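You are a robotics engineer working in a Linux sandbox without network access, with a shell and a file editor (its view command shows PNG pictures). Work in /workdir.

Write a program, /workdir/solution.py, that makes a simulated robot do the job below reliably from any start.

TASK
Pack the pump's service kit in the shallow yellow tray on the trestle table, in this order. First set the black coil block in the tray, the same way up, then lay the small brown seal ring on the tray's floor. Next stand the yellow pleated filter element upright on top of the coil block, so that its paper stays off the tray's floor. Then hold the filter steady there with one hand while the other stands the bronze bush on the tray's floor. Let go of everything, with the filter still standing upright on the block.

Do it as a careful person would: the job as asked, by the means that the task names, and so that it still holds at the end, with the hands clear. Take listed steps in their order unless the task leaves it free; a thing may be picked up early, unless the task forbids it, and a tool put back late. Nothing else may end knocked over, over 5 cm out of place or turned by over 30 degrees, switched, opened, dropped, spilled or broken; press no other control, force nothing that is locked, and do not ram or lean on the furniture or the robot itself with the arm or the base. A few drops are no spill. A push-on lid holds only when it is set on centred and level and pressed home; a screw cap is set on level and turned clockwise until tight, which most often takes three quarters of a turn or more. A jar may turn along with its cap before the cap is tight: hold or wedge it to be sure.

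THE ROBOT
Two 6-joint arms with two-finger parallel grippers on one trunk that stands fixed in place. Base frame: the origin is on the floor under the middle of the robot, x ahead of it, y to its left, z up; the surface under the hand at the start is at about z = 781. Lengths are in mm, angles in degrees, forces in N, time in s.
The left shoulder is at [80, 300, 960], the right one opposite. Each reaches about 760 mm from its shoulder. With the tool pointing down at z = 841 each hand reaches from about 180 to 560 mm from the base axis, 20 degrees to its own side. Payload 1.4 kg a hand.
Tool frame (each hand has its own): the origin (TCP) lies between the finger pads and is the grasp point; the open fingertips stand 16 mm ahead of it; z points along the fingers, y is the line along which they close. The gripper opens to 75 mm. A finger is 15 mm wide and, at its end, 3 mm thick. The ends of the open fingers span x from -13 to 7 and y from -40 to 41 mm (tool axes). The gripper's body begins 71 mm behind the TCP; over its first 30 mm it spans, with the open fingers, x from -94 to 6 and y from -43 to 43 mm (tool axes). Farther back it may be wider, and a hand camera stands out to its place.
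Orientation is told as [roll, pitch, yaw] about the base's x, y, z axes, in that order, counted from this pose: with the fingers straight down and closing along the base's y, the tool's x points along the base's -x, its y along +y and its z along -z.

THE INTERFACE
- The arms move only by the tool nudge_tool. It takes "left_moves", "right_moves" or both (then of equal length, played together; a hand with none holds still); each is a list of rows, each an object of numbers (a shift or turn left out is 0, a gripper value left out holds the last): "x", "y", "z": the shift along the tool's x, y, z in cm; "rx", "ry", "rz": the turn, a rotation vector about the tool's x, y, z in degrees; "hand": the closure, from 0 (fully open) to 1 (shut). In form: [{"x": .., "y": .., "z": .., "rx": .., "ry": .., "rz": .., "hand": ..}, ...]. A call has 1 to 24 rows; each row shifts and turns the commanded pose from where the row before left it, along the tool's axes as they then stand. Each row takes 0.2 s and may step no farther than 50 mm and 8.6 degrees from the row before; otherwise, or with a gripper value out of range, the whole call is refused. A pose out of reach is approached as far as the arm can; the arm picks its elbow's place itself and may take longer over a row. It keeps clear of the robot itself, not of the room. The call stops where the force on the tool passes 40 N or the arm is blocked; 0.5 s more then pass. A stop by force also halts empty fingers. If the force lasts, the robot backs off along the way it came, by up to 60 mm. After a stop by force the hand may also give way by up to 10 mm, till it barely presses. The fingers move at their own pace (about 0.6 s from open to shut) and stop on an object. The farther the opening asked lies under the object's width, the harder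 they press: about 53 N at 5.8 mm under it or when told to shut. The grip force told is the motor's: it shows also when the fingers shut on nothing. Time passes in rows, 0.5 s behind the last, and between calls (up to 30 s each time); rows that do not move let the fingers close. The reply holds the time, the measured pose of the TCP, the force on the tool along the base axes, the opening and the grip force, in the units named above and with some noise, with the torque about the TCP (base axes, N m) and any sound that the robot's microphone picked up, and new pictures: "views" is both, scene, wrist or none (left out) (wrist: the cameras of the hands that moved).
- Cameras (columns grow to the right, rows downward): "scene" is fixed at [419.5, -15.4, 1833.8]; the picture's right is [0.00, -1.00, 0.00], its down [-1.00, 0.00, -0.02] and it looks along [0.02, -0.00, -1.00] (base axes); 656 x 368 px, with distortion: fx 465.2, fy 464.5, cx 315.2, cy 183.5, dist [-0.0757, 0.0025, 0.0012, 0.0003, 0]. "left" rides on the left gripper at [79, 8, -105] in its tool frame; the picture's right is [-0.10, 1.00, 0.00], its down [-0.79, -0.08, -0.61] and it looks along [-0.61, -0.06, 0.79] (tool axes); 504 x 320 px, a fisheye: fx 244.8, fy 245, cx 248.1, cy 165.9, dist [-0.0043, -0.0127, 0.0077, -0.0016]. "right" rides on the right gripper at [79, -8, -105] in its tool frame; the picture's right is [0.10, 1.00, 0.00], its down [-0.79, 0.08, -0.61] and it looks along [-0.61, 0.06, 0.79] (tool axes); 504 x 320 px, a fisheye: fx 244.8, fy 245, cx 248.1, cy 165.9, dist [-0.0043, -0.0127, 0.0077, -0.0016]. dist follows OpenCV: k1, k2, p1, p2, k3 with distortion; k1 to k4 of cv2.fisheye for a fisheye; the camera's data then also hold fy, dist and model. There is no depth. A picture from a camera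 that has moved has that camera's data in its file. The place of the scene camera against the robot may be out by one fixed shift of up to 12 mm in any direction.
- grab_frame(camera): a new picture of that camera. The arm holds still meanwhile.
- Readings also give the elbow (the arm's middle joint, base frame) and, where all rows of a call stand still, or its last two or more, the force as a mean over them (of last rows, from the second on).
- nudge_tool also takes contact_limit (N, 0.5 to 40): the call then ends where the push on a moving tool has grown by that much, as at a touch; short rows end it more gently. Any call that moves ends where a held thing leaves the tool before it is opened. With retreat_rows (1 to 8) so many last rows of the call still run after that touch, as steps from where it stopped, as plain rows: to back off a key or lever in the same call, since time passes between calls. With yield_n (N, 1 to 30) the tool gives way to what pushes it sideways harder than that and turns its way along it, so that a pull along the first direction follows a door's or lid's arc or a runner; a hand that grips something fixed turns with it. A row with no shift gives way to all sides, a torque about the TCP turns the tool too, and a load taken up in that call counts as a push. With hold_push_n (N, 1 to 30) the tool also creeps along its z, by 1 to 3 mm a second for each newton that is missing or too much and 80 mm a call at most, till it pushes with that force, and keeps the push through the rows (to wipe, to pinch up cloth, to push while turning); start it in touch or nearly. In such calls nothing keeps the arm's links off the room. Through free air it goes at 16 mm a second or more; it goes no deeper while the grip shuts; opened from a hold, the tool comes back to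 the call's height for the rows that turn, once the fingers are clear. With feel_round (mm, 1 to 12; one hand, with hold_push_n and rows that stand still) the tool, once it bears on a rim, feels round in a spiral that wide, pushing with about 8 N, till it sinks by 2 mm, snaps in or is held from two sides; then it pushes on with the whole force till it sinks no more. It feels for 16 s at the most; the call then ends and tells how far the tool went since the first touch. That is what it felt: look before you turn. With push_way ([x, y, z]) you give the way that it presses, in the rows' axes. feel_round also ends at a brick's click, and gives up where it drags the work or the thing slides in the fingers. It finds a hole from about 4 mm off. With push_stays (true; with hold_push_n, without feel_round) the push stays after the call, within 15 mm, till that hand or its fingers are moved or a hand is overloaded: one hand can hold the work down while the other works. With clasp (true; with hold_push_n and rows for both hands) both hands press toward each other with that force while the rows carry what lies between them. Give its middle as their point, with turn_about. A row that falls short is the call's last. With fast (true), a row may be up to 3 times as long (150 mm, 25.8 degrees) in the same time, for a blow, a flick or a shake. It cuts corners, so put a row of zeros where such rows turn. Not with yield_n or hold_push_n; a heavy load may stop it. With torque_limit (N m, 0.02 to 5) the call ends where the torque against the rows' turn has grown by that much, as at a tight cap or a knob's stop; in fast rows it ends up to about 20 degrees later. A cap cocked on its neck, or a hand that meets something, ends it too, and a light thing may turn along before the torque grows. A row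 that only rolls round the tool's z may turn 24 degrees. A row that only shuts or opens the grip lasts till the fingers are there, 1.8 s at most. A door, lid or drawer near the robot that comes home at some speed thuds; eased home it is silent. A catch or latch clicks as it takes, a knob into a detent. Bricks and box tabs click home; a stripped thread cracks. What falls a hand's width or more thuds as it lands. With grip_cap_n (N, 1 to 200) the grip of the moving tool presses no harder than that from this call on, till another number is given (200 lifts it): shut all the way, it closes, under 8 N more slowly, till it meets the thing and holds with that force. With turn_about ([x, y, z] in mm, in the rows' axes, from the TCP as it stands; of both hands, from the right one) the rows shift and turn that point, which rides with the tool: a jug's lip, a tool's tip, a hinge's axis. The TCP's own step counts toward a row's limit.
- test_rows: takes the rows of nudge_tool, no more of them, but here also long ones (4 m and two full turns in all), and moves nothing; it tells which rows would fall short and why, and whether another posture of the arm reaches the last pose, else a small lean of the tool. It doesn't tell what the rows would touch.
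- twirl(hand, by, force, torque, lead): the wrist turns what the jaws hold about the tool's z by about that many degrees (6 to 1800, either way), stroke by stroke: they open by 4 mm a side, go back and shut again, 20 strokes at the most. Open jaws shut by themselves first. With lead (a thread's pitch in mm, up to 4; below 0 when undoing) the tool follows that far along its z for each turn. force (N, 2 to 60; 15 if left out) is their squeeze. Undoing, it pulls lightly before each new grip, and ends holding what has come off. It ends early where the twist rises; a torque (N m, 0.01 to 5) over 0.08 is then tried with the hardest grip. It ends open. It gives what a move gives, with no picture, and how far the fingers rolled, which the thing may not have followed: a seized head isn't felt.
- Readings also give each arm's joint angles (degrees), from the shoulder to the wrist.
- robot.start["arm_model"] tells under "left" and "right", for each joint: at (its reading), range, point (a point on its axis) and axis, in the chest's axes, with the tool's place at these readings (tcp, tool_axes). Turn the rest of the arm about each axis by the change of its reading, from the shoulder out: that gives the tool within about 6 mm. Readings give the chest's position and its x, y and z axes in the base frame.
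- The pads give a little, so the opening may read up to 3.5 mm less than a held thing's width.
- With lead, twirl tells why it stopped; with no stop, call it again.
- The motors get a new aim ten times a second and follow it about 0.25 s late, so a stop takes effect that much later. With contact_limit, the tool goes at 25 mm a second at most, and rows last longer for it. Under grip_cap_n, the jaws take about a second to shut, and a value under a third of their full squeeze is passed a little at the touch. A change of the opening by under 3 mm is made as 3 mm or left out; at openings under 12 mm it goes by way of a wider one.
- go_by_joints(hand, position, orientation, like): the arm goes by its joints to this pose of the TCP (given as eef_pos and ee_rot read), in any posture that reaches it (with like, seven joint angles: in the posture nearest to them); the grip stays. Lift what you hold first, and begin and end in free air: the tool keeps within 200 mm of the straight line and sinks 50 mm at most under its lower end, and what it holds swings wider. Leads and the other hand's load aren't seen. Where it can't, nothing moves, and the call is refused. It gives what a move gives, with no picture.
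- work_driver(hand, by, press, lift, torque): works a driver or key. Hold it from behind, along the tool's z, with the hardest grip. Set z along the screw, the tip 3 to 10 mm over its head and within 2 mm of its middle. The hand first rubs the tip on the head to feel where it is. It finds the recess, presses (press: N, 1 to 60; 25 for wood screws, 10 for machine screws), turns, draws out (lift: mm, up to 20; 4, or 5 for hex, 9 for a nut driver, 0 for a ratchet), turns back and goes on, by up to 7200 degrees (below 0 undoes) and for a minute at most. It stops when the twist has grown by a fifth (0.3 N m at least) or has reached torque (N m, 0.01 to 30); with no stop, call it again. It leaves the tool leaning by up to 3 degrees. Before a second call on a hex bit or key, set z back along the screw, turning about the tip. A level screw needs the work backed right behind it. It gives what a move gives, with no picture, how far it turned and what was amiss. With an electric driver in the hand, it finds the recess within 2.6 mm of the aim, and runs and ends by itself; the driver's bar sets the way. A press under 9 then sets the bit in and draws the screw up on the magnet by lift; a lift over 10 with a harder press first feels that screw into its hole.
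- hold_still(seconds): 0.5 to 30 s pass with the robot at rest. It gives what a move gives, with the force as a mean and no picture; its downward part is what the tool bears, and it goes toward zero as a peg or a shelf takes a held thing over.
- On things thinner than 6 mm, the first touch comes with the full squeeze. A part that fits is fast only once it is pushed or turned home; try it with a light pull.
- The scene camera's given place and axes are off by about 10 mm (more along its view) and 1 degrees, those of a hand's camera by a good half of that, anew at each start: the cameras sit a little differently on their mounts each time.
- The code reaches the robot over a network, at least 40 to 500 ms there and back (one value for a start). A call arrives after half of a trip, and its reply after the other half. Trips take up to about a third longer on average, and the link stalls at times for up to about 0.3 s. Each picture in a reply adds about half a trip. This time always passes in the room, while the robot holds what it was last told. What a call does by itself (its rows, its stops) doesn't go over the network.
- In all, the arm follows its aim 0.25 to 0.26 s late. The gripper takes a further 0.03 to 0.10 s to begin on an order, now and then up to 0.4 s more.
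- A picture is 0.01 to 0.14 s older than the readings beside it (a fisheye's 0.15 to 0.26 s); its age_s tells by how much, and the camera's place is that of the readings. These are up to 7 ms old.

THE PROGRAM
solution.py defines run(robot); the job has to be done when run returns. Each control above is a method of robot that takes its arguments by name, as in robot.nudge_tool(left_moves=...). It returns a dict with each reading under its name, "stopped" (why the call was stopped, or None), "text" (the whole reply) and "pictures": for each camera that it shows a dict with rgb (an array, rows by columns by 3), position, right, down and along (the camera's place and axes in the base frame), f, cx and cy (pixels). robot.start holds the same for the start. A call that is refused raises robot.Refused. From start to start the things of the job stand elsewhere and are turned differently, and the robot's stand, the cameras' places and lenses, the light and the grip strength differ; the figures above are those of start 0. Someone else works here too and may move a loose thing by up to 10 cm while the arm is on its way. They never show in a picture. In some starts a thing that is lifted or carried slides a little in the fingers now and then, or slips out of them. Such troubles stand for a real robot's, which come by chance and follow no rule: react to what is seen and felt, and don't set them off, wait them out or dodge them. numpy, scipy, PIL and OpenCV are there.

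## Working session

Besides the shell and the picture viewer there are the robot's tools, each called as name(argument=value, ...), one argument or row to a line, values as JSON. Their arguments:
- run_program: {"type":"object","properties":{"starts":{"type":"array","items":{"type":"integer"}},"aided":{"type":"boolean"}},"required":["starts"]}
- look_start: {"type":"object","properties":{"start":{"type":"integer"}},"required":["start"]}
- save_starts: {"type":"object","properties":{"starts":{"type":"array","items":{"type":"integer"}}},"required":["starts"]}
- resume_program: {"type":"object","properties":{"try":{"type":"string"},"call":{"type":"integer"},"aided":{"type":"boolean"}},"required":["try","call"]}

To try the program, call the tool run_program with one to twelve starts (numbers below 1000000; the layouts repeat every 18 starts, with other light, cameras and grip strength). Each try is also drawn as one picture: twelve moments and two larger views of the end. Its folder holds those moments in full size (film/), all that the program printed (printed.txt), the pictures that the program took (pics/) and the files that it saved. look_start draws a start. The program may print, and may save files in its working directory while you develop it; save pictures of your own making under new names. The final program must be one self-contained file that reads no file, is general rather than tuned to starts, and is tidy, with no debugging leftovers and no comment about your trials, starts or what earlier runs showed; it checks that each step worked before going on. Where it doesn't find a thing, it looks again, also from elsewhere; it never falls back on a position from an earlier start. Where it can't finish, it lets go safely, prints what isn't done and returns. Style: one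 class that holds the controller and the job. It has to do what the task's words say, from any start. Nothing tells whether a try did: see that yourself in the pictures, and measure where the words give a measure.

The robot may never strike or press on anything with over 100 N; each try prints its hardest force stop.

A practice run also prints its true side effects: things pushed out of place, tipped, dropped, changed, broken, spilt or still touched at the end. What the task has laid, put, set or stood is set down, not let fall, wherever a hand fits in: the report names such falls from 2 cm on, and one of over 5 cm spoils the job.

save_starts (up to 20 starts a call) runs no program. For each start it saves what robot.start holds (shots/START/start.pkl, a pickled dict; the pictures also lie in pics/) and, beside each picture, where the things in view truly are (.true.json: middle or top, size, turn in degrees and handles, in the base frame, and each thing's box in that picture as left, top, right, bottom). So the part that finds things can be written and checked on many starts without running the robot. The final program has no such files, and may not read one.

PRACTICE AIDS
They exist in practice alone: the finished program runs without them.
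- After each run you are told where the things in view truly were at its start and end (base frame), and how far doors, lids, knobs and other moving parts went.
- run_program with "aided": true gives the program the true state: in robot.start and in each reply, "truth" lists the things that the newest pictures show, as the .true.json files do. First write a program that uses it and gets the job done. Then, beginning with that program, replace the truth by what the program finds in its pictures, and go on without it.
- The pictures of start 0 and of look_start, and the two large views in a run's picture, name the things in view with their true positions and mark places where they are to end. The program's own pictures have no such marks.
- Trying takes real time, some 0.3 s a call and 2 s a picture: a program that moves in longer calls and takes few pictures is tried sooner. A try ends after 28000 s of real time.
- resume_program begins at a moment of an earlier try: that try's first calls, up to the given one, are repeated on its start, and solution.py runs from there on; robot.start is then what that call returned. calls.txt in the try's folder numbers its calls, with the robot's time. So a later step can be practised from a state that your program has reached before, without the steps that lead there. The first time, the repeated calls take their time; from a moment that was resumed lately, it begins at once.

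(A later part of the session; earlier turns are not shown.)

```bash
cd /workdir/src; wc -l *.py; cat a_geometry.py
```

```text
  335 a_geometry.py
  198 b_vision.py
  734 c_job.py
   10 dev_draw.py
   80 dev_wrap.py
   16 ed.py
   15 t_dahl.py
   29 t_dahl2.py
   17 t_det.py
   46 t_dims.py
   19 t_fric.py
   16 t_load.py
    8 t_opt.py
   18 t_opt2.py
   52 t_plan.py
   22 t_rep2.py
   32 t_replay.py
   14 t_x.py
 1661 total
"""Packs the pump's service kit into the yellow tray.

The parts are found by fitting their outlines to the pictures. Every fit also
refines a model of where the cameras and hands truly are, so the arms are
steered by what is seen rather than by their motor readings alone.
Lengths are in mm, poses are 4x4 matrices, twists are [shift, rotation vector].
"""
from contextlib import suppress
from copy import copy
from functools import lru_cache
from itertools import product
from types import SimpleNamespace as Record

import cv2
import numpy as np
from numpy.linalg import inv, norm
from scipy.spatial import ConvexHull
from scipy.spatial.transform import Rotation

TRAY, BLOCK, RING, FILTER, BUSH = 'tray', 'coil block', 'seal ring', 'filter element', 'bush'
TABLE = 781.0                      # height of the table top
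TRAY_FLOOR = 4.0                   # height of the tray's floor over the table
TRAY_INSIDE = np.array([146.0, 96.0])
WORK_AREA = (200, 860), (-380, 440)

SIDE = {'left': 1, 'right': -1}
OTHER = {'left': 'right', 'right': 'left'}
JOINT_RANGE = np.array([[-130, -75, 30, -80, -80, -112], [130, 110, 162, 80, 80, 112]])
SAG = np.array([0.07, 0.1, 0.35])  # unread give of shoulder, elbow and wrist, degrees per N m
SOFTNESS = np.array([0.7, 0.85, 0.7, 5.7, 5.7, 5.7])      # how far a motor trails its aim, degrees per N m
FRICTION = np.array([0.15, 0.7, 0.3, 0.25, 0.25, 0.15])   # how far it trails while it turns, degrees

# Where each camera's errors lie in the state vector, and how large they may be.
# An arm has joint offsets, give, a twist of its base and a twist of its camera's mount.
SLOTS = {'scene': np.arange(6), 'left': np.arange(6, 27), 'right': np.arange(27, 48)}
SCENE_DOUBT = [10, 10, 15, 0.018, 0.018, 0.018]
ARM_DOUBT = [0.6, 0.8, 0.8, 3, 2, 2.5, 0.06, 0.1, 0.2, 10, 4, 6, 0.012, 0.015, 0.006,
             3.5, 3.5, 6, 0.006, 0.006, 0.006]
PLAY = [0.12, 0.15, 0.2, 0.3, 0.3, 0.3]                   # joint errors that change from place to place


# ---------------------------------------------------------------- geometry

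def shift(x=0.0, y=0.0, z=0.0):
    pose = np.eye(4)
    pose[:3, 3] = x, y, z
    return pose


def turn(axis, degrees):
    """A turn about the x, y or z axis."""
    i, j = {'x': (1, 2), 'y': (2, 0), 'z': (0, 1)}[axis]
    c, s = np.cos(np.radians(degrees)), np.sin(np.radians(degrees))
    pose = np.eye(4)
    pose[i, i], pose[i, j], pose[j, i], pose[j, j] = c, -s, s, c
    return pose


def frame(rotation, place):
    pose = shift(*place)
    pose[:3, :3] = Rotation.from_matrix(rotation).as_matrix()
    return pose


def twist(vector):
    pose = shift(*vector[:3])
    pose[:3, :3] = cv2.Rodrigues(np.array(vector[3:], float))[0]
    return pose


def between(start, end):
    """The twist that leads from one pose to another, in the axes of the first."""
    step = inv(start) @ end
    return np.r_[step[:3, 3], Rotation.from_matrix(step[:3, :3]).as_rotvec()]


def distance(start, end):
    """How far apart two poses are, a degree counting as 1.5 mm."""
    return norm(between(start, end) * [1, 1, 1, 86, 86, 86])


def apply(pose, points):
    return points @ np.swapaxes(pose[..., :3, :3], -1, -2) + pose[..., None, :3, 3]


def yaw_of(pose):
    """The heading of a pose whose y axis is about level."""
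    return np.degrees(np.arctan2(-pose[0, 1], pose[1, 1]))


def apart(first, second):
    """The level distance between poses."""
    return norm(first[..., :2, 3] - second[..., :2, 3], axis=-1)


def circle(radius, z, count=40, x=0.0):
    angle = np.arange(count) * 2 * np.pi / count
    return np.stack([x + radius * np.cos(angle), radius * np.sin(angle), np.full(count, z)], 1)


def drum(radius, bottom, top, count=40, x=0.0):
    return np.vstack([circle(radius, bottom, count, x), circle(radius, top, count, x)])


def box(xs, ys, zs):
    return np.array(list(product(xs, ys, zs)), float)


def slab(half_x, half_y, bottom, top):
    return box((-half_x, half_x), (-half_y, half_y), (bottom, top))


def pieces(start, end, step):
    """Cuts a line into pieces: rows of middle and direction."""
    count = max(1, round(norm(end - start) / step))
    return [np.r_[start + (end - start) * (i + 0.5) / count, (end - start) / count] for i in range(count)]


def solid(parts, step, marks=(), sharp=True, berth=0, **extra):
    """A body of convex parts, with points along its edges and along marks on its top."""
    hulls, edges = [], []
    for corners in parts:
        hull = ConvexHull(corners)
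        hulls.append(np.unique(hull.equations.round(5), axis=0))
        for face, j in product(range(len(hull.simplices)), range(3)):
            other = hull.neighbors[face, j]
            first, second = hull.equations[[face, other], :3]
            if other > face and first @ second < 0.9999:
                ends = corners[np.delete(hull.simplices[face], j)]
                crease = sharp and first @ second < 0.9
                edges += [np.r_[piece, first, second, crease] for piece in pieces(*ends, step)]
    for mark in marks:
        for ends in zip(mark, np.roll(mark, 1, 0)):
            edges += [np.r_[piece, 0, 0, 1, 0, 0, 1, True] for piece in pieces(*ends, step)]
    edges, corners = np.array(edges), np.vstack(parts)
    middle = (corners.min(0) + corners.max(0)) / 2
    return Record(hulls=hulls, points=edges[:, :3], tangents=edges[:, 3:6], faces=(edges[:, 6:9], edges[:, 9:12]),
                  crease=edges[:, 12] > 0, corners=corners, middle=middle, berth=berth,
                  radius=norm(corners - middle, axis=1).max(), **extra)


def hidden(body, points, eye, margin):
    """Which points the body, grown by the margin, hides from the eye (all in the body's axes)."""
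    covered = np.zeros(len(points), bool)
    for planes in body.hulls:
        near = points @ planes[:, :3].T + planes[:, 3] - margin
        far = planes[:, :3] @ eye + planes[:, 3] - margin
        crossing = near / np.where(np.abs(near - far) < 1e-9, 1e-9, near - far)
        enter = np.where(near > 0, np.where(far > 0, 2, crossing), 0).max(1)
        leave = np.where(far > 0, np.where(near > 0, -1, crossing), 1).min(1)
        covered |= enter < leave
    return covered


def clearance(points, obstacles, enough=40.0):
    """For each set of points, its least distance from the obstacles (pairs of body and pose)."""
    room = np.full(points.shape[:-1], enough)
    for body, pose in obstacles:
        local = apply(inv(pose), points)
        near = (np.abs(local - body.middle) < np.ptp(body.corners, axis=0) / 2 + enough + body.berth).all(-1)
        local = local[near]
        gaps = [(local @ planes[:, :3].T + planes[:, 3]).max(1) for planes in body.hulls]
        room[near] = np.minimum(room[near], np.min(gaps, 0) - body.berth)
    return room.min(-1)


# ---------------------------------------------------------------- the parts

# pinches: how high over its foot a part is gripped and how far ahead of the TCP, the usual way and
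# for the longest reach; squeeze: with what force; skin: points that show its colour; hue: its range
# from red (0) to yellow (1), or None for black.
SHAPES = {
    TRAY: solid([slab(149.8, 99.8, 0, 44), np.vstack([slab(153, 103, 41.5, 45.8), slab(154.6, 104.6, 42.7, 44.6)])],
                8, sharp=False, skin=slab(150, 100, 45.9, 46), hue=(0.45, 2), round=False),
    BLOCK: solid([np.vstack([slab(57, 22, 0, 65), slab(65, 22, 8, 57), slab(57, 30, 8, 57)])], 4,
                 [circle(4, 66.5, 10, x) for x in (-40, 40)],
                 skin=box((-52, -22, 0, 22, 52), (-14, 14), (65.2,)), hue=None, round=False,
                 width=60, give=6, pinches=[(39, 0)], squeeze=200, mass=1.1, relay_cost=2),
    RING: solid([drum(25.7, 0.3, 9.7)], 4, [circle(18, 9.7, 30)],
                skin=circle(22, 10, 16), hue=(-1, 0.42), round=True,
                width=51, give=25, pinches=[(7, 11)], squeeze=10, mass=0.01, relay_cost=1),
    FILTER: solid([drum(31, 0.5, 2.5), drum(30, 1, 119), drum(31, 118, 120)], 5, [circle(11.8, 120, 20)],
                  skin=np.vstack([drum(30.3, 40, 85, 12), circle(5, 120.2, 4)]), hue=(0.48, 2), round=True,
                  width=60, give=9, pinches=[(80, 0), (100, 5)], squeeze=20, mass=0.13, relay_cost=3),
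    BUSH: solid([drum(22, 0.5, 3.5), drum(17.9, 1, 34)], 3, [circle(11.6, 34, 30)],
                skin=np.vstack([circle(18.3, 20, 12), circle(15, 34.2, 12)]), hue=(0.48, 2), round=True,
                width=36, give=5, pinches=[(20, 6), (27, 10)], squeeze=35, mass=0.18, relay_cost=2),
}
BODIES = {**SHAPES, TRAY: solid([box((146 * s, 154 * s), (-104, 104), (0, 45.3)) for s in (-1, 1)]
                                + [box((-154, 154), (96 * s, 104 * s), (0, 45.3)) for s in (-1, 1)], 50),
          RING: solid([drum(25.7, -5, 9.7)], 8)}
TABLE_TOP = solid([slab(1500, 1500, -200, 0)], 5000)


def aligned(name, pose, like):
    """The same placing of a symmetric part, spun about its axis to be most like another pose."""
    r = pose[:3, :3].T @ like[:3, :3]
    spin = np.degrees(np.arctan2(r[1, 0] - r[0, 1], r[0, 0] + r[1, 1]))
    return pose @ turn('z', spin if SHAPES[name].round else 180 * round(spin / 180))


# ---------------------------------------------------------------- the robot

UPPER_ARM = solid([slab(45, 50, -40, 300)], 50, berth=12)
FOREARM = solid([box((-95, 30), (-50, 50), (-40, 70)), box((-95, -25), (-36, 36), (70, 280))], 50, berth=12)
WRIST = solid([box((-98, 32), (-32, 32), (-34, 34)), box((-62, 35), (-36, 36), (-110, -20))], 30, berth=12)


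def shoulder(hand):
    return shift(60, 300 * SIDE[hand], 960)


def mount(hand):
    """The nominal pose of a hand's camera in its tool frame."""
    s = SIDE[hand]
    axes = [[-0.098 * s, 0.995, 0], [-0.787, -0.078 * s, -0.612], [-0.609, -0.0595 * s, 0.791]]
    return frame(np.transpose(axes), (79.2, 7.9 * s, -104.9))


@lru_cache(maxsize=None)
def gripper(hand, opening, whole=True):
    """A hand in its tool frame: whole, or only what its own camera sees."""
    parts = []
    for s in (-1, 1):
        tip, knee, root, heel = (box((far, near), (s * opening / 2, s * (opening / 2 + thick)), (z,))
                                 for z, far, near, thick in
                                 ((16, -6, 6.5, 2.6), (-14, -26, 8, 6.3), (-52, -62, 8, 22), (-72, -72, 8, 22)))
        parts += [np.vstack([tip, knee]), np.vstack([knee, root, heel])]
    rack = SIDE[hand] * (opening / 2 + np.array([-35, 22]))
    parts += [box((-5, 9), rack, (-74, -66)), box((-94, 7), (-50, 50), (-101, -68))]
    if whole:
        camera = np.array([83, 8 * SIDE[hand], -110])
        parts += [drum(42, -170, -101, 8, -44), box((-100, -80), -rack, (-78, -62)),
                  box((0, 80), camera[1] + np.array([-8, 8]), (-125, -105)), slab(14, 16, -14, 14) + camera]
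    return solid(parts, 16, berth=12)


def finger_edges(opening):
    """The finger edges that stand out in a hand's own picture."""
    lines = [[(6.25, 2.6, 14.4), (8.1, 6.3, -14.6), (8.1, 21.9, -52)],
             [(6.25, 2.6, 14.4), (6.25, 0, 14.4), (-5.8, 0, 14.4), (-25.7, 0, -13), (-40.8, 1.1, -29)]]
    edges = []
    for s, line in product((-1, 1), lines):
        corners = (np.array(line) + (0, opening / 2, 0)) * (1, s, 1)
        for ends in zip(corners, corners[1:]):
            edges += pieces(*ends, 3)
    edges = np.array(edges)
    faces = np.tile([1.0, 0, -1], (len(edges), 1))
    return Record(hulls=[], points=edges[:, :3], tangents=edges[:, 3:], faces=(faces, faces),
                  crease=np.ones(len(edges), bool), middle=np.zeros(3), radius=50, skin=np.zeros((0, 3)))


def links(hand, joints):
    """The poses of upper arm, forearm, wrist and tool at these joint angles."""
    upper = shoulder(hand) @ turn('z', joints[0]) @ shift(20) @ turn('y', joints[1])
    fore = upper @ shift(z=264) @ turn('y', joints[2])
    wrist = fore @ shift(-60, 0, 245) @ turn('y', joints[3])
    return upper, fore, wrist, wrist @ shift(z=74) @ turn('x', joints[4]) @ turn('z', joints[5]) @ shift(44, 0, 166.2)


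def joints_for(hand, tools):
    """The joint angles for one tool pose or many; out of reach the elbow is stretched past its range."""
    x, y, z = np.moveaxis((inv(shoulder(hand)) @ tools @ shift(-44, 0, -166.2))[..., :3, 3], -1, 0)
    swing = np.arctan2(y, x)
    c, s = np.cos(swing)[..., None], np.sin(swing)[..., None]
    ahead, aside = c * tools[..., 0, :] + s * tools[..., 1, :], c * tools[..., 1, :] - s * tools[..., 0, :]
    pitch = np.arctan2(ahead[..., 2], tools[..., 2, 2]) % (2 * np.pi)
    out, up = np.hypot(x, y) - 20 - 74 * np.sin(pitch), z - 74 * np.cos(pitch)
    fore = np.hypot(245, 60)
    bend = np.arccos(np.clip((out ** 2 + up ** 2 - 264 ** 2 - fore ** 2) / (2 * 264 * fore), -1, 1))
    lean = np.arctan2(out, up) - np.arctan2(fore * np.sin(bend), 264 + fore * np.cos(bend))
    elbow = bend + np.arctan2(60, 245)
    return np.degrees(np.stack([swing, lean, elbow, pitch - lean - elbow, np.arcsin(np.clip(-aside[..., 2], -1, 1)),
                                np.arctan2(aside[..., 0], aside[..., 1])], -1))


def wrist_poses(hand, tools):
    """Where the wrist's housing is at these tool poses."""
    joints = joints_for(hand, tools).reshape(-1, 6)
    poses = (tools @ shift(-44, 0, -166.2)).reshape(-1, 4, 4)
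    poses[:, :3, :3] = Rotation.from_euler('ZY', np.c_[joints[:, 0], joints[:, 1:4].sum(1)], degrees=True).as_matrix()
    return poses.reshape(tools.shape)


def hand_points(hand, opening, tools):
    """Points along the edges of hand and wrist at these tool poses."""
    return np.concatenate([apply(tools, gripper(hand, opening).points), apply(wrist_poses(hand, tools), WRIST.points)], -2)


def arm_bodies(hand, opening, tool):
    """The bodies and poses of an arm whose tool is at this pose."""
    return list(zip((UPPER_ARM, FOREARM, WRIST, gripper(hand, opening)), links(hand, joints_for(hand, tool))))


def weight_torques(hand, joints, load):
    """What the weight of the arm and of a load (kg) asks of shoulder, elbow and wrist, in N m."""
    upper, fore, wrist, tool = links(hand, joints)
    points = np.array([upper[:3, 3], fore[:3, 3], wrist[:3, 3], (tool @ shift(-44, 0, -130))[:3, 3], tool[:3, 3]])
    out = points @ turn('z', joints[0])[:3, 0]
    centres, masses = np.array([out[:2].mean(), out[1:3].mean(), out[3], out[4]]), np.array([1, 1, 1.2, load])
    return np.array([masses[i:] @ (centres[i:] - out[i]) for i in range(3)]) * 9.81e-3


def droop(hand, joints, load):
    """How far each joint must be aimed past its angle to bear a load (kg) at the TCP."""
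    heights = np.array([links(hand, joints + step)[-1][2, 3] for step in np.vstack([np.zeros(6), np.eye(6)])])
    return SOFTNESS * load * 9.81e-3 * np.degrees(heights[1:] - heights[0])


def tool_pose(place, heading, tilt):
    """Fingers down, then tilted forward along the heading, closing along a level line."""
    return shift(*place) @ turn('z', heading) @ turn('y', 180 - tilt)


def to_polar(hand, tool):
    """A tool pose as reach, bearing, height, heading off the bearing and tilt, seen from the shoulder."""
    x, y = tool[:2, 3] - shoulder(hand)[:2, 3]
    bearing, heading = np.degrees(np.arctan2(y, x)), yaw_of(tool)
    tilt = np.degrees(np.arctan2(tool[:3, 2] @ turn('z', heading)[:3, 0], -tool[2, 2]))
    return np.array([np.hypot(x, y), bearing, tool[2, 3], (heading - bearing + 180) % 360 - 180, tilt])


def from_polar(hand, polar):
    reach, bearing, height, heading, tilt = polar
    x, y = (shoulder(hand) @ turn('z', bearing) @ shift(reach))[:2, 3]
    return tool_pose((x, y, height), bearing + heading, tilt)


def polar_line(hand, start, end):
    """Tool poses in small steps between two polar ones."""
    whole = between(from_polar(hand, start), from_polar(hand, end))
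    count = int(max(norm(whole[:3]) / 22, np.degrees(norm(whole[3:])) / 5, abs(end[3] - start[3]) / 5)) + 2
    return np.array([from_polar(hand, polar) for polar in np.linspace(start, end, count)])
```

```bash
cd /workdir/src; cat b_vision.py
```

```text
# ---------------------------------------------------------------- pictures

def project(view, points):
    """Camera coordinates to pixels."""
    x, y, z = np.moveaxis(points, -1, 0)
    k = view.dist
    if view.model == 'fisheye':
        off_axis = np.hypot(x, y) + 1e-6
        angle = np.arctan2(off_axis, z)
        square = angle * angle
        scale = angle * (1 + square * (k[0] + square * (k[1] + square * (k[2] + square * k[3])))) / off_axis
        u, v = x * scale, y * scale
    else:
        x, y = x / z, y / z
        square = x * x + y * y
        scale = 1 + square * (k[0] + square * (k[1] + square * k[4]))
        u = x * scale + 2 * k[2] * x * y + k[3] * (square + 2 * x * x)
        v = y * scale + 2 * k[3] * x * y + k[2] * (square + 2 * y * y)
    return np.stack([view.f * u + view.cx, view.fy * v + view.cy], -1)


def sample(image, pixels):
    """The image's channels at a table of pixels."""
    table = np.ascontiguousarray(pixels, np.float32).reshape(-1, pixels.shape[-2], 2)
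    values = [cv2.remap(image, table[i:i + 30000], None, cv2.INTER_LINEAR) for i in range(0, len(table), 30000)]
    return np.concatenate(values).reshape(pixels.shape[:-1] + (-1,))


def warmth(colours):
    return (colours[..., 0] - colours[..., 2]) / (colours[..., 0] + colours[..., 2] + 20)


def colour_match(shape, colours):
    """A factor for a fit's score: 1 if these are the shape's colours, less if not."""
    warm = np.clip((warmth(colours) - 0.03) / 0.1, 0, 1).mean()
    if shape.hue is None:
        return min(1, 1.4 - warm)
    red, green, blue = colours.mean(0)
    hue = (green - blue) / max(red - blue, 1)
    return min(1, 0.4 + warm) * max(0.55, 1 - 3 * abs(hue - np.clip(hue, *shape.hue)))


def read_picture(camera, picture):
    """A picture with its colour cast removed, its gradients and its edge directions (as doubled angles)."""
    view = Record(camera=camera, **picture)
    view.dist = [float(k) for k in view.dist]
    colours = cv2.GaussianBlur(view.rgb.astype(np.float32), (0, 0), 0.6)
    greys = colours[(np.abs(warmth(colours)) < 0.2) & (colours[..., 1] > 25)]
    view.colours = colours / np.median(greys / greys.mean(1, keepdims=True), 0) if len(greys) else colours
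    view.light = cv2.GaussianBlur(np.sqrt(view.rgb.astype(np.float32) * 128 + 200), (0, 0), 0.8)
    view.gx, view.gy = (cv2.Sobel(view.light, cv2.CV_32F, i, 1 - i) / 8 for i in (1, 0))
    xx, yy, xy = (view.gx ** 2).sum(2), (view.gy ** 2).sum(2), (view.gx * view.gy).sum(2)
    grain = max(4.0, 2 * float(np.median(xx + yy)))
    view.field = cv2.GaussianBlur(np.dstack([xx - yy, 2 * xy]) / (xx + yy + grain)[..., None], (0, 0), 0.6)
    return view


def in_sight(view, pose, points, screens):
    """Which points of a body at this pose in the camera lie in the picture and behind no screen."""
    points = apply(pose, points)
    pixels = project(view, points)
    seen = (points[:, 2] > 10) & (pixels > 3).all(1) & (pixels < np.array(view.rgb.shape[1::-1]) - 4).all(1)
    if view.model == 'fisheye':
        seen &= norm(pixels - (view.cx, view.cy), axis=1) < 245
    for body, place in screens:
        back = inv(place)
        seen[seen] = ~hidden(body, apply(back, points[seen]), back[:3, 3], 1.5)
    return seen


def outline(view, shape, pose, screens):
    """The edge points of a shape that should show in the picture, or None if they are too few."""
    eye = inv(pose)[:3, 3]
    first, second = (((eye - shape.points) * face).sum(1) > 0 for face in shape.faces)
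    chosen = np.flatnonzero((first != second) | (first & second & shape.crease))
    chosen = chosen[~hidden(shape, shape.points[chosen], eye, -0.15)]
    seen = in_sight(view, pose, shape.points[chosen], screens)
    if seen.sum() < 12:
        return None
    points = shape.points[chosen[seen]]
    pixels = project(view, apply(pose, points))
    along = project(view, apply(pose, points + shape.tangents[chosen[seen]])) - pixels
    length = norm(along, axis=1) + 1e-9
    normals = along[:, ::-1] * (-1, 1) / length[:, None]
    slope = np.stack([((project(view, apply(pose, points + 0.01 * axis)) - pixels) * normals).sum(1) / 0.01
                      for axis in np.eye(3)], 1)
    return Record(points=points, pixels=pixels, normals=normals, weights=np.minimum(length / 3, 1),
                  share=seen.mean(), slope=np.hstack([slope, np.cross(points, slope)]))


def agreement(view, edge, pixels):
    """How well the picture's edges run along an outline drawn at these pixels: 0 by chance, 1 at best."""
    x, y = edge.normals.T
    doubled = np.stack([x * x - y * y, 2 * x * y], 1) * edge.weights[:, None]
    return np.tensordot(sample(view.field, pixels), doubled.astype(np.float32), 2) / (edge.weights.sum() + 5)


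def scan(view, shape, pose, spread, screens):
    """Tries a grid of poses within the spread (a root of a twist's covariance): best score and pose."""
    edge = outline(view, shape, pose, screens)
    if edge is None:
        return 0, pose
    weights = np.sqrt(edge.weights / edge.weights.sum())[:, None]
    _, sizes, axes = np.linalg.svd(edge.slope @ spread * weights, full_matrices=False)
    counts = (2.4 * sizes[:3]).astype(int)
    if np.prod(2 * counts + 1) > 80000:
        return 0, pose
    grid = np.stack(np.meshgrid(*(np.arange(-n, n + 1) * 1.3 / (size + 1e-9) for n, size in zip(counts, sizes))), -1)
    grid = grid[norm(grid, axis=-1) < 3.3]
    twists = axes[:3] @ spread.T
    motions = np.stack([(t[:3] + np.cross(t[3:], edge.points)) @ pose[:3, :3].T for t in twists])
    points = np.tensordot(grid.astype(np.float32), motions.astype(np.float32), 1)
    points += apply(pose, edge.points)
    scores = agreement(view, edge, project(view, points)) - 0.004 * (grid ** 2).sum(1)
    return scores.max(), pose @ twist(grid[scores.argmax()] @ twists)


def nearest_edges(view, edge, reach):
    """For each outline point: how far off, across the outline, the picture's edge lies, and how sure that is."""
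    offsets = np.arange(-reach - 1, reach + 1.01, 0.5)
    normals = edge.normals[:, None]
    pixels = edge.pixels[:, None] + offsets[:, None] * normals
    strength = norm(sample(view.gx, pixels) * normals[..., :1] + sample(view.gy, pixels) * normals[..., 1:], axis=-1)
    before, peak, after = strength[:, :-2], strength[:, 1:-1], strength[:, 2:]
    merit = np.where((peak >= before) & (peak > after), np.sqrt(peak) * np.exp(-0.85 * (offsets[1:-1] / reach) ** 2), 0)
    best = np.arange(len(merit)), merit.argmax(1)
    before, peak, after = before[best], peak[best], after[best]
    fraction = np.clip(0.25 * (before - after) / np.minimum(before - 2 * peak + after, -1e-6), -0.5, 0.5)
    return offsets[1:-1][best[1]] + fraction, (merit[best] > 0) * np.clip((peak - 1.5) / 4, 0, 1)


def match(view, shape, guess, spread, screens):
    """Fits a shape to the picture near a guessed pose. Returns None where it is out of sight."""
    score, pose = scan(view, shape, guess, spread, screens)
    if score <= 0:
        return None
    prior = inv(spread @ spread.T)
    for reach in (4, 3, 2, 2):
        edge = outline(view, shape, pose, screens)
        if edge is None:
            return None
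        gaps, trust = nearest_edges(view, edge, reach)
        step, back = np.zeros(6), -between(guess, pose)
        for _ in range(4):
            weights = trust * edge.weights / (1 + ((gaps - edge.slope @ step) * 4 / reach) ** 2) ** 2
            information = edge.slope.T @ (edge.slope * weights[:, None])
            pull = edge.slope.T @ (weights * gaps)
            step = np.linalg.solve(information + prior, pull + prior @ back)
        pose = pose @ twist(step)
    score = float(agreement(view, edge, project(view, apply(pose, edge.points))))
    skin = shape.skin[~hidden(shape, shape.skin, inv(pose)[:3, 3], 0)]
    skin = skin[in_sight(view, pose, skin, screens)]
    if len(skin):
        score *= colour_match(shape, sample(view.colours, project(view, apply(pose, skin))))
    # A blurred or slightly wrong outline errs as a whole, most of all in its distance.
    eye = inv(pose)[:3, 3]
    blur = 0.3 * norm(eye) / view.f + 0.003 * shape.radius
    doubt = np.diag([0.4 ** 2 + blur ** 2] * 3 + [0.003 ** 2 + (blur / shape.radius) ** 2] * 3)
    doubt[:3, :3] += np.outer(eye, eye) * (blur / shape.radius) ** 2
    covariance = inv(information + np.diag([1e-4] * 3 + [0.1] * 3))
    return Record(pose=pose, score=score, share=edge.share, offset=covariance @ (pull - information @ step),
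                  covariance=2 * covariance + doubt)


def plan_view(view, eye, image, height):
    """An image seen from above on a level plane, over the work area, 2 mm to the pixel."""
    xs, ys = (np.arange(low - 150, high + 150, 2.0) for low, high in WORK_AREA)
    grid = np.stack(np.meshgrid(xs, ys, [height]), -1)[:, :, 0]
    points = apply(inv(eye), grid)
    return sample(image, project(view, points))[..., 0] * (points[..., 2] > 20), grid


def tray_guesses(view, eye):
    """Poses for the tray, from large yellow patches."""
    warm, grid = plan_view(view, eye, warmth(view.colours), TABLE + 40)
    patches = cv2.morphologyEx((warm > 0.25).astype(np.uint8), cv2.MORPH_OPEN, np.ones((3, 3), np.uint8))
    guesses = []
    for contour in cv2.findContours(patches, cv2.RETR_EXTERNAL, cv2.CHAIN_APPROX_SIMPLE)[0]:
        (column, row), (long, short), angle = cv2.minAreaRect(contour)
        if long < short:
            long, short, angle = short, long, angle + 90
        if 110 < long < 230 and 70 < short < 170:
            x, y = grid[0, 0, :2] + (2 * column, 2 * row)
            guesses.append(shift(x, y, TABLE) @ turn('z', angle))
    return guesses


def block_guesses(view, eye):
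    """Poses for the coil block, from pairs of bright spots as far apart as its studs."""
    light, grid = plan_view(view, eye, view.light.min(2), TABLE + 68)
    spots = cv2.GaussianBlur(light - cv2.morphologyEx(light, cv2.MORPH_OPEN, np.ones((9, 9), np.uint8)), (0, 0), 1.2)
    around = cv2.dilate(spots, 1 - cv2.circle(np.zeros((15, 15), np.uint8), (7, 7), 5, 1, -1))
    peaks = (spots == cv2.dilate(spots, np.ones((7, 7), np.uint8))) & (spots > 1.5 * around + 4)
    studs = grid[peaks][np.argsort((around - spots)[peaks])[:60], :2]
    return [shift(*(a + b) / 2, TABLE) @ turn('z', np.degrees(np.arctan2(*(a - b)[::-1])))
            for i, a in enumerate(studs) for b in studs[:i] if abs(norm(a - b) - 80) < 7]
```

```bash
cd /workdir/src; sed -n 1,420p c_job.py
```

```text
# ---------------------------------------------------------------- the job

STEPS = [(BLOCK, 'the coil block is not set in the tray'),
         (RING, 'the seal ring is not laid in the tray'),
         (FILTER, 'the filter is not stood on the coil block'),
         (BUSH, 'the bush is not stood in the tray with the filter held')]
TILTS = 0, 10, 20, 30, 38, 44, 50, 55, 60, 67, 74, 82
BLOCK_SPOTS = [shift(x, y, TRAY_FLOOR) for x in (-60, 0, 60) for y in (-38, 38)]
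SPOTS = [shift(x, y, TRAY_FLOOR) for x in (-105, -88, -60, -30, 0, 30, 60, 95) for y in (-55, -40, -15, 15, 40, 55)]
STANDOFF, HOVER = 70, 25
PARKED = {hand: np.array([290, 22 * side, 975, -50 * side, 5]) for hand, side in SIDE.items()}    # polar
ROW_KEYS = 'x', 'y', 'z', 'rx', 'ry', 'rz'
SEEN, FOUND = 0.3, 0.38            # scores that confirm a part where it is expected, and elsewhere


class KitPacker:
    """The controller and the job. A step that goes wrong raises RuntimeError and is planned anew."""

    def __init__(self, robot):
        self.robot = robot
        self.reading = dict(robot.start)
        self.doubt = np.r_[SCENE_DOUBT, ARM_DOUBT, ARM_DOUBT]
        self.prior = np.zeros(len(self.doubt))
        self.state = self.prior.copy()
        self.covariance = np.diag(self.doubt ** 2)
        self.sightings = []
        self.things = {}                         # name -> where in the state its place lies
        self.held = dict.fromkeys(SIDE)          # hand -> the part it grips
        self.keep_out = [(solid([box((-150, 170), (-400, 400), (600, 965))], 500), np.eye(4))]
        self.free_table = None
        self.foreseen, self.tried = {}, {}
        self.play = {hand: self.extend(np.zeros(6), PLAY) for hand in SIDE}
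        self.aim = {hand: self.joints(hand) for hand in SIDE}      # the joint angles last commanded
        self.finished = 0

    # ------------------------------------------------------------ where things truly are

    def motor_pose(self, hand):
        rotation = Rotation.from_euler('xyz', self.reading[hand + '_ee_rot'], degrees=True).as_matrix()
        return frame(rotation @ np.diag([-1, 1, -1]), self.reading[hand + '_eef_pos'])

    def load(self, hand):
        held = self.held[hand]
        return SHAPES[held.name].mass if held and held.lifted else 0

    def joints(self, hand):
        return joints_for(hand, self.motor_pose(hand))

    def posture(self, hand, joints=None):
        joints = self.joints(hand) if joints is None else joints
        return Record(joints=joints, torques=weight_torques(hand, joints, self.load(hand)), play=self.play[hand])

    @staticmethod
    def base(hand, state):
        return shoulder(hand) @ twist(state[SLOTS[hand][9:15]]) @ inv(shoulder(hand))

    @staticmethod
    def lens(hand, state):
        return mount(hand) @ twist(state[SLOTS[hand][15:]])

    @staticmethod
    def joint_errors(hand, posture, state):
        errors = state[SLOTS[hand]]
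        return errors[:6] + np.r_[0, (SAG + errors[6:9]) * posture.torques, 0, 0] + state[posture.play]

    def true_tool(self, hand, posture, state):
        return self.base(hand, state) @ links(hand, posture.joints + self.joint_errors(hand, posture, state))[-1]

    def tool(self, hand):
        return self.true_tool(hand, self.posture(hand), self.state)

    def eye(self, shot, state):
        if shot.camera == 'scene':
            return shot.nominal @ twist(state[SLOTS['scene']])
        return self.true_tool(shot.camera, shot.posture, state) @ self.lens(shot.camera, state)

    @staticmethod
    def place_of(thing, state):
        x, y, z, yaw = state[thing.slots]
        return shift(x, y, z) @ turn('z', yaw) @ thing.attitude

    def pose(self, name):
        if name not in self.things:
            raise RuntimeError(f'the {name} is not found')
        return self.place_of(self.things[name], self.state)

    def in_camera(self, shot, thing, state):
        """The pose in the camera of a part or, without one, of the camera's own fingers."""
        if thing is None:
            return inv(self.lens(shot.camera, state))
        return inv(self.eye(shot, state)) @ self.place_of(thing, state)

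    def sensitivity(self, shot, thing):
        """That pose, the slots of the state it depends on, and how it twists with them."""
        slots = np.r_[shot.slots, thing.slots] if thing else SLOTS[shot.camera][15:]
        pose, columns = self.in_camera(shot, thing, self.state), []
        for slot in slots:
            state = self.state.copy()
            state[slot] += 1e-4
            columns.append(between(pose, self.in_camera(shot, thing, state)) / 1e-4)
        return pose, slots, np.transpose(columns)

    def extend(self, values, doubts):
        """Adds unknowns to the state and returns their slots."""
        count = len(self.state)
        self.state, self.prior = np.r_[self.state, values], np.r_[self.prior, values]
        self.doubt = np.r_[self.doubt, doubts]
        self.covariance = np.pad(self.covariance, (0, len(values))) + np.diag(np.r_[np.zeros(count), doubts] ** 2)
        return np.arange(count, len(self.state))

    def locate(self, name, pose, doubt, attitude=np.eye(4)):
        """Starts a new estimate for a part that has come to rest near this pose."""
        pose = pose @ inv(attitude)
        slots = self.extend([*pose[:2, 3], self.support(name, pose), yaw_of(pose)], [doubt, doubt, 0.5, doubt])
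        self.things[name] = Record(slots=slots, attitude=attitude, seen=False)

    def lies_over(self, name, pose, half_size):
        return name in self.things and (np.abs((inv(self.pose(name)) @ pose)[:2, 3]) < half_size).all()

    def support(self, name, pose):
        """The height of the surface that bears a part at about this pose."""
        height = TABLE + TRAY_FLOOR * (name != TRAY and self.lies_over(TRAY, pose, TRAY_INSIDE))
        if name not in (TRAY, BLOCK) and self.lies_over(BLOCK, pose, (65, 30)) and pose[2, 3] > height + 30:
            height += 65
        return height

    def record(self, shot, thing, fit):
        """Adds a sighting and solves again for the whole state; outliers lose their weight."""
        root = np.linalg.cholesky(inv(fit.covariance)).T
        newest = Record(shot=shot, thing=thing, pose=fit.pose, offset=fit.offset, root=root)
        self.sightings.append(newest)
        for sweep in range(3):
            _, newest.slots, newest.slope = self.sensitivity(shot, thing)
            information = np.diag(self.doubt ** -2.0)
            pull = information @ (self.prior - self.state)
            for seen in self.sightings:
                misfit = seen.root @ (seen.offset - between(seen.pose, self.in_camera(seen.shot, seen.thing, self.state)))
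                weight = 1 if seen is newest and sweep == 0 else 1 / (1 + misfit @ misfit / 12)
                slope = seen.root @ seen.slope
                information[np.ix_(seen.slots, seen.slots)] += weight * slope.T @ slope
                pull[seen.slots] += weight * slope.T @ misfit
            self.covariance = inv(information)
            self.state = self.state + self.covariance @ pull

    def gap(self, hand):
        return max(1, round(self.reading[hand + '_opening']))

    def carried(self):
        return [held.name for held in self.held.values() if held and held.lifted]

    def standing(self, but=None):
        """The bodies and poses of the parts at rest."""
        return [(BODIES[name], self.pose(name)) for name in self.things if name != but and name not in self.carried()]

    def bodies(self, hand):
        return arm_bodies(hand, self.gap(hand), self.tool(hand))

    # ------------------------------------------------------------ looking

    def screens(self, shot, name):
        """All that may hide a part from a camera, in the camera's axes."""
        bodies = self.standing(but=name)
        for hand, held in self.held.items():
            tool = self.tool(hand)
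            bodies += [(gripper(hand, self.gap(hand), False), tool)] if hand == shot.camera else self.bodies(hand)
            if held and held.lifted and held.name != name:
                bodies.append((BODIES[held.name], tool @ held.grip))
        back = inv(self.eye(shot, self.state))
        return [(body, back @ pose) for body, pose in bodies]

    def look(self, camera, *wanted):
        """Takes a picture, learns from it, follows parts that have moved, and tells which it shows."""
        reply = self.robot.grab_frame(camera=camera)
        self.reading.update(reply)
        view = read_picture(camera, reply['pictures'][camera])
        if camera == 'scene':
            nominal = frame(np.transpose([view.right, view.down, view.along]), view.position)
            shot = Record(camera=camera, slots=SLOTS[camera], nominal=nominal)
        else:
            shot = Record(camera=camera, slots=np.r_[SLOTS[camera], self.play[camera]], posture=self.posture(camera))
            self.look_at_hand(view, shot)
        seen, pending = set(), [name for name in self.things if name not in self.carried()]
        while True:
            fits = {name: self.expect(view, shot, name) for name in pending}
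            confirmed = [name for name, fit in fits.items() if fit and fit.score > SEEN and fit.in_place]
            if not confirmed:
                break
            name = max(confirmed, key=lambda name: fits[name].score)
            if name not in wanted or not self.follow(view, shot, name, fits[name].score + 0.08):
                self.record(shot, self.things[name], fits[name])
            seen.add(name)
            pending.remove(name)
        for name in (TRAY, FILTER, BLOCK, RING, BUSH):
            if name not in seen and name not in self.carried():
                gone = self.in_plain_view(view, shot, name)
                if (gone or name in wanted) and self.follow(view, shot, name, FOUND):
                    seen.add(name)
                elif gone:
                    self.things[name].seen = False
        for name in seen:
            self.things[name].seen = True
        return seen

    def look_at_hand(self, view, shot):
        """Finds how a carried part sits in the fingers or, from open fingers, how the camera sits on the hand."""
        hand, held = shot.camera, self.held[shot.camera]
        if held and held.lifted and held.name != RING:
            shape, lens = SHAPES[held.name], self.lens(hand, self.state)
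            spread = np.diag([4, 0.7, 5, 0.01, 0.08, 0.01])
            spread[0, 4] = -inv(held.grip)[2, 3] * spread[4, 4]
            fit = match(view, shape, inv(lens) @ held.grip, spread, self.screens(shot, held.name))
            if fit and fit.score > SEEN:
                held.grip = lens @ fit.pose
        elif not held and self.gap(hand) > 50 and sum(s.thing is None and s.shot.camera == hand for s in self.sightings) < 4:
            pose, slots, slope = self.sensitivity(shot, None)
            fit = match(view, finger_edges(self.reading[hand + '_opening']), pose, slope * self.doubt[slots], [])
            if fit and fit.score > FOUND:
                self.record(shot, None, fit)

    def expect(self, view, shot, name):
        """Fits a part where it is expected, and tells whether the fit agrees with that place."""
        pose, slots, slope = self.sensitivity(shot, self.things[name])
        covariance = slope @ self.covariance[np.ix_(slots, slots)] @ slope.T
        spread = np.linalg.cholesky(covariance + np.diag([2.5, 2.5, 1, 0.005, 0.005, 0.015]) ** 2)
        fit = match(view, SHAPES[name], pose, spread, self.screens(shot, name))
        if fit:
            surprise = between(pose, fit.pose) + fit.offset
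            fit.in_place = surprise @ inv(covariance + fit.covariance) @ surprise < 25
        return fit

    def in_plain_view(self, view, shot, name):
        """Whether a known part could not have been overlooked."""
        if name not in self.things:
            return False
        pose, slots, slope = self.sensitivity(shot, self.things[name])
        sure = np.trace(slope[:3] @ self.covariance[np.ix_(slots, slots)] @ slope[:3].T) < 6 ** 2
        edge = outline(view, SHAPES[name], pose, self.screens(shot, name))
        return sure and edge and edge.share > 0.7 and (shot.camera == 'scene' or norm(pose[:3, 3]) < 400)

    def guesses(self, view, shot, name):
        """Poses from which to search for a part, and how far to search round each."""
        eye = self.eye(shot, self.state)
        if name == TRAY:
            poses, spread = tray_guesses(view, eye), [8, 8, 4, 0.01, 0.01, 0.04]
        elif name == BLOCK:
            poses, spread = block_guesses(view, eye), [3, 3, 4, 0.01, 0.01, 0.04]
        else:
            poses = [shift(x, y, TABLE) for x, y in product(*(np.arange(*ends, 50) for ends in WORK_AREA))]
            spread = [11, 11, 2, 0.01, 0.01, 0.01]
            if name == FILTER and BLOCK in self.things:
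                poses.append(self.pose(BLOCK) @ shift(z=65))
        if shot.camera != 'scene':
            poses = [pose for pose in poses if norm(pose[:3, 3] - eye[:3, 3]) < 520]
        if name in self.things:
            poses = [pose for pose in poses + [self.pose(name)] if apart(pose, self.pose(name)) < 150]
        return [shift(z=self.support(name, pose) - pose[2, 3]) @ pose for pose in poses], np.diag(spread)

    def follow(self, view, shot, name, least):
        """Searches a picture for a part and, if it scores at least this much, takes it to be there."""
        eye, screens, shape = self.eye(shot, self.state), self.screens(shot, name), SHAPES[name]
        poses, spread = self.guesses(view, shot, name)
        scans = sorted((scan(view, shape, inv(eye) @ pose, spread, screens) for pose in poses), key=lambda s: -s[0])
        fits = [match(view, shape, pose, np.diag([3, 3, 4, 0.015, 0.015, 0.03]), screens) for _, pose in scans[:6]]
        others = [] if name == TRAY else self.standing(but=name)
        fits = [fit for fit in fits if fit and fit.score > least and fit.share > 0.4
                and clearance(apply(eye @ fit.pose, np.vstack([shape.corners, shape.middle])), others) > -6]
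        if not fits:
            return False
        fit = max(fits, key=lambda fit: fit.score)
        self.locate(name, eye @ fit.pose, 40)
        self.record(shot, self.things[name], fit)
        return True

    def survey(self, hand, bearing, *wanted):
        """Looks over the table along a bearing from three sides, until the wanted parts are all seen."""
        missing = set(wanted)
        for reach, aside, heading, tilt in ((370, 0, 0, 8), (450, -12, 35, 24), (450, 12, -35, 24)):
            self.travel(hand, from_polar(hand, (reach, bearing + aside, 985, heading, tilt)))
            missing -= self.look(hand, *missing)
            if wanted and not missing:
                break
        self.park(hand)

    def missing(self):
        """Forgets the parts that were not seen where they should be, and names all that are not known."""
        self.things = {name: thing for name, thing in self.things.items() if thing.seen}
        return [name for name in SHAPES if name not in self.things]

    def take_stock(self):
        """Looks over the whole table and seeks what is missing."""
        self.look('scene', *SHAPES)
        if self.missing():
            self.look('scene', *self.missing())
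        for inward, hand in product((25, 55, 0), SIDE):
            if self.missing():
                self.survey(hand, -inward * SIDE[hand], *self.missing())
        if self.missing():
            raise RuntimeError('not found: ' + ', '.join(self.missing()))

    # ------------------------------------------------------------ moving

    def nudge(self, hand, rows, **options):
        """Plays rows and checks that they ran through and that the held parts are still there."""
        for first in range(0, len(rows), 24):
            self.reading.update(self.robot.nudge_tool(**{hand + '_moves': rows[first:first + 24]}, **options))
            stopped = self.reading['stopped'] or ''
            if stopped:
                self.aim[hand] = self.joints(hand)
            for side, held in self.held.items():
                if held and (held.lifted and 'left the tool' in stopped or not self.has_in_fingers(side, held.name)):
                    held.lifted = False
                    self.things.pop(held.name, None)
                    stopped = f'the {held.name} has left the fingers'
            if stopped:
                raise RuntimeError(stopped)

    def has_in_fingers(self, hand, name):
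        return -SHAPES[name].give < self.reading[hand + '_opening'] - SHAPES[name].width < 6

    def steer(self, hand, aims, pace):
        """Leads the motors' aim through joint angles, by at most so many mm a row."""
        rows, last = [], links(hand, self.aim[hand])[-1]
        for aim in aims:
            origin, whole = last, between(last, links(hand, aim)[-1])
            count = int(max(norm(whole[:3]) / pace, np.degrees(norm(whole[3:])) / 7)) + 1
            for i in range(1, count + 1):
                pose = origin @ twist(whole * i / count)
                step, last = between(last, pose), pose
                rows.append(dict(zip(ROW_KEYS, np.r_[step[:3] / 10, np.degrees(step[3:])].tolist())))
        self.aim[hand] = aims[-1]
        self.nudge(hand, rows + [{}, {}])

    def bearing_aim(self, hand, joints):
        """The aim at which the arm just bears its load at these joint angles."""
        return joints + droop(hand, joints, self.load(hand))

    def relax(self, hand):
        """Stays in place, pushes on nothing, and takes up or gives up the weight of a part."""
        self.steer(hand, [self.bearing_aim(hand, self.joints(hand))], 8)

    def command(self, hand, tool):
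        """What the joints must read for the tool to be truly at this pose."""
        joints = joints_for(hand, inv(self.base(hand, self.state)) @ tool)
        return joints - self.joint_errors(hand, self.posture(hand, joints), self.state)

    def move(self, hand, path, pace=12):
        """Moves through true tool poses, with each joint's aim leading by its friction."""
        joints, aims = self.joints(hand), []
        lead = self.aim[hand] - self.bearing_aim(hand, joints)
        for tool in path:
            target = self.command(hand, tool)
            way = np.sign(target - joints)
            lead = np.where(np.abs(target - joints) > 0.08, way * np.maximum(way * lead, FRICTION), lead)
            aims += [self.bearing_aim(hand, angles) + lead for angles in ([target] if aims else [joints, target])]
            joints = target
        self.steer(hand, aims, pace)

    def settle(self, hand, tool, within):
        """Moves straight to a pose and corrects until the soft arm is truly there, above all along the jaws' line."""
        for attempt in range(5):
            miss = norm(between(self.tool(hand), tool) * [1, 2, 1, 86, 86, 86])
            if miss < within + attempt / 2:
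                return
            self.move(hand, [tool])
        if distance(self.tool(hand), tool) > within + 7:
            raise RuntimeError(f'the {hand} arm does not get to its pose')

    def margins(self, hand, tools):
        """How many degrees each joint has to spare at these poses."""
        joints = joints_for(hand, inv(self.base(hand, self.state)) @ tools) - self.state[SLOTS[hand][:6]]
        return np.minimum(joints - JOINT_RANGE[0], JOINT_RANGE[1] - joints)

    def obstacles(self, hand, but=None):
        return self.standing(but) + self.keep_out + self.bodies(OTHER[hand])

    def within_reach(self, hand, polar):
        """The pose nearest to a polar one that the arm can take, by drawing in and tilting."""
        changes = sorted(product(range(-160, 81, 20), range(-30, 41, 10)), key=lambda c: abs(c[0]) + 2.5 * abs(c[1]))
        for reach, tilt in changes:
            changed = polar + (reach, 0, 0, 0, tilt)
            if self.margins(hand, from_polar(hand, changed)).min() > -3:
                return changed
        return polar

    def room_along(self, hand, tools):
        """How clear the hand and what it carries are of everything else, at each of these poses."""
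        points, held = hand_points(hand, self.gap(hand), tools), self.held[hand]
        if held:
            points = np.concatenate([points, apply(tools @ held.grip, BODIES[held.name].points)], 1)
        return clearance(points, self.obstacles(hand) + [(TABLE_TOP, shift(z=TABLE))])

    def route(self, hand, goal):
        """Legs that lead up, across and down to a pose, no farther round than it takes to pass everything well."""
        start, end = to_polar(hand, self.tool(hand)), to_polar(hand, goal)
        best, route = 2, None
        low, high = sorted([start[2], end[2]])
        detours = product(np.r_[np.arange(high, 1120, 20), np.arange(high - 30, low, -30)], (0, 70, 140))
        for top, inward in sorted(detours, key=lambda detour: abs(detour[0] - high) + detour[1]):
            first, last = (self.within_reach(hand, np.r_[p[:2], top, p[3:]]) for p in (start, end))
            middle = self.within_reach(hand, (first + last) / 2 - (inward, 0, 0, 0, 0))
            legs = [polar_line(hand, *ends) for ends in ((start, first), (first, middle), (middle, last), (last, end))]
            legs[1:3] = [np.vstack([legs[1], legs[2][1:]])]
            if self.margins(hand, np.vstack(legs)[1:]).min() < -8:
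                continue
            up, across, down = (self.room_along(hand, leg) for leg in legs)
            room = min(up.min() + max(0, 25 - up[0]), across.min(), down.min() + max(0, 25 - down[-1]))
            if room > best + 2:
                best, route = room, legs
            if best > 21:
                break
        if route is None:
            raise RuntimeError(f'the {hand} arm finds no clear way')
        route[-1][-1] = goal
        return route

    def travel(self, hand, goal):
        """Goes to a pose through free air, where only friction can keep the arm from its aim."""
        for leg in self.route(hand, goal):
            if len(leg) > 3 or distance(self.tool(hand), leg[-1]) > 6:
                self.move(hand, leg[1:], pace=35)
```

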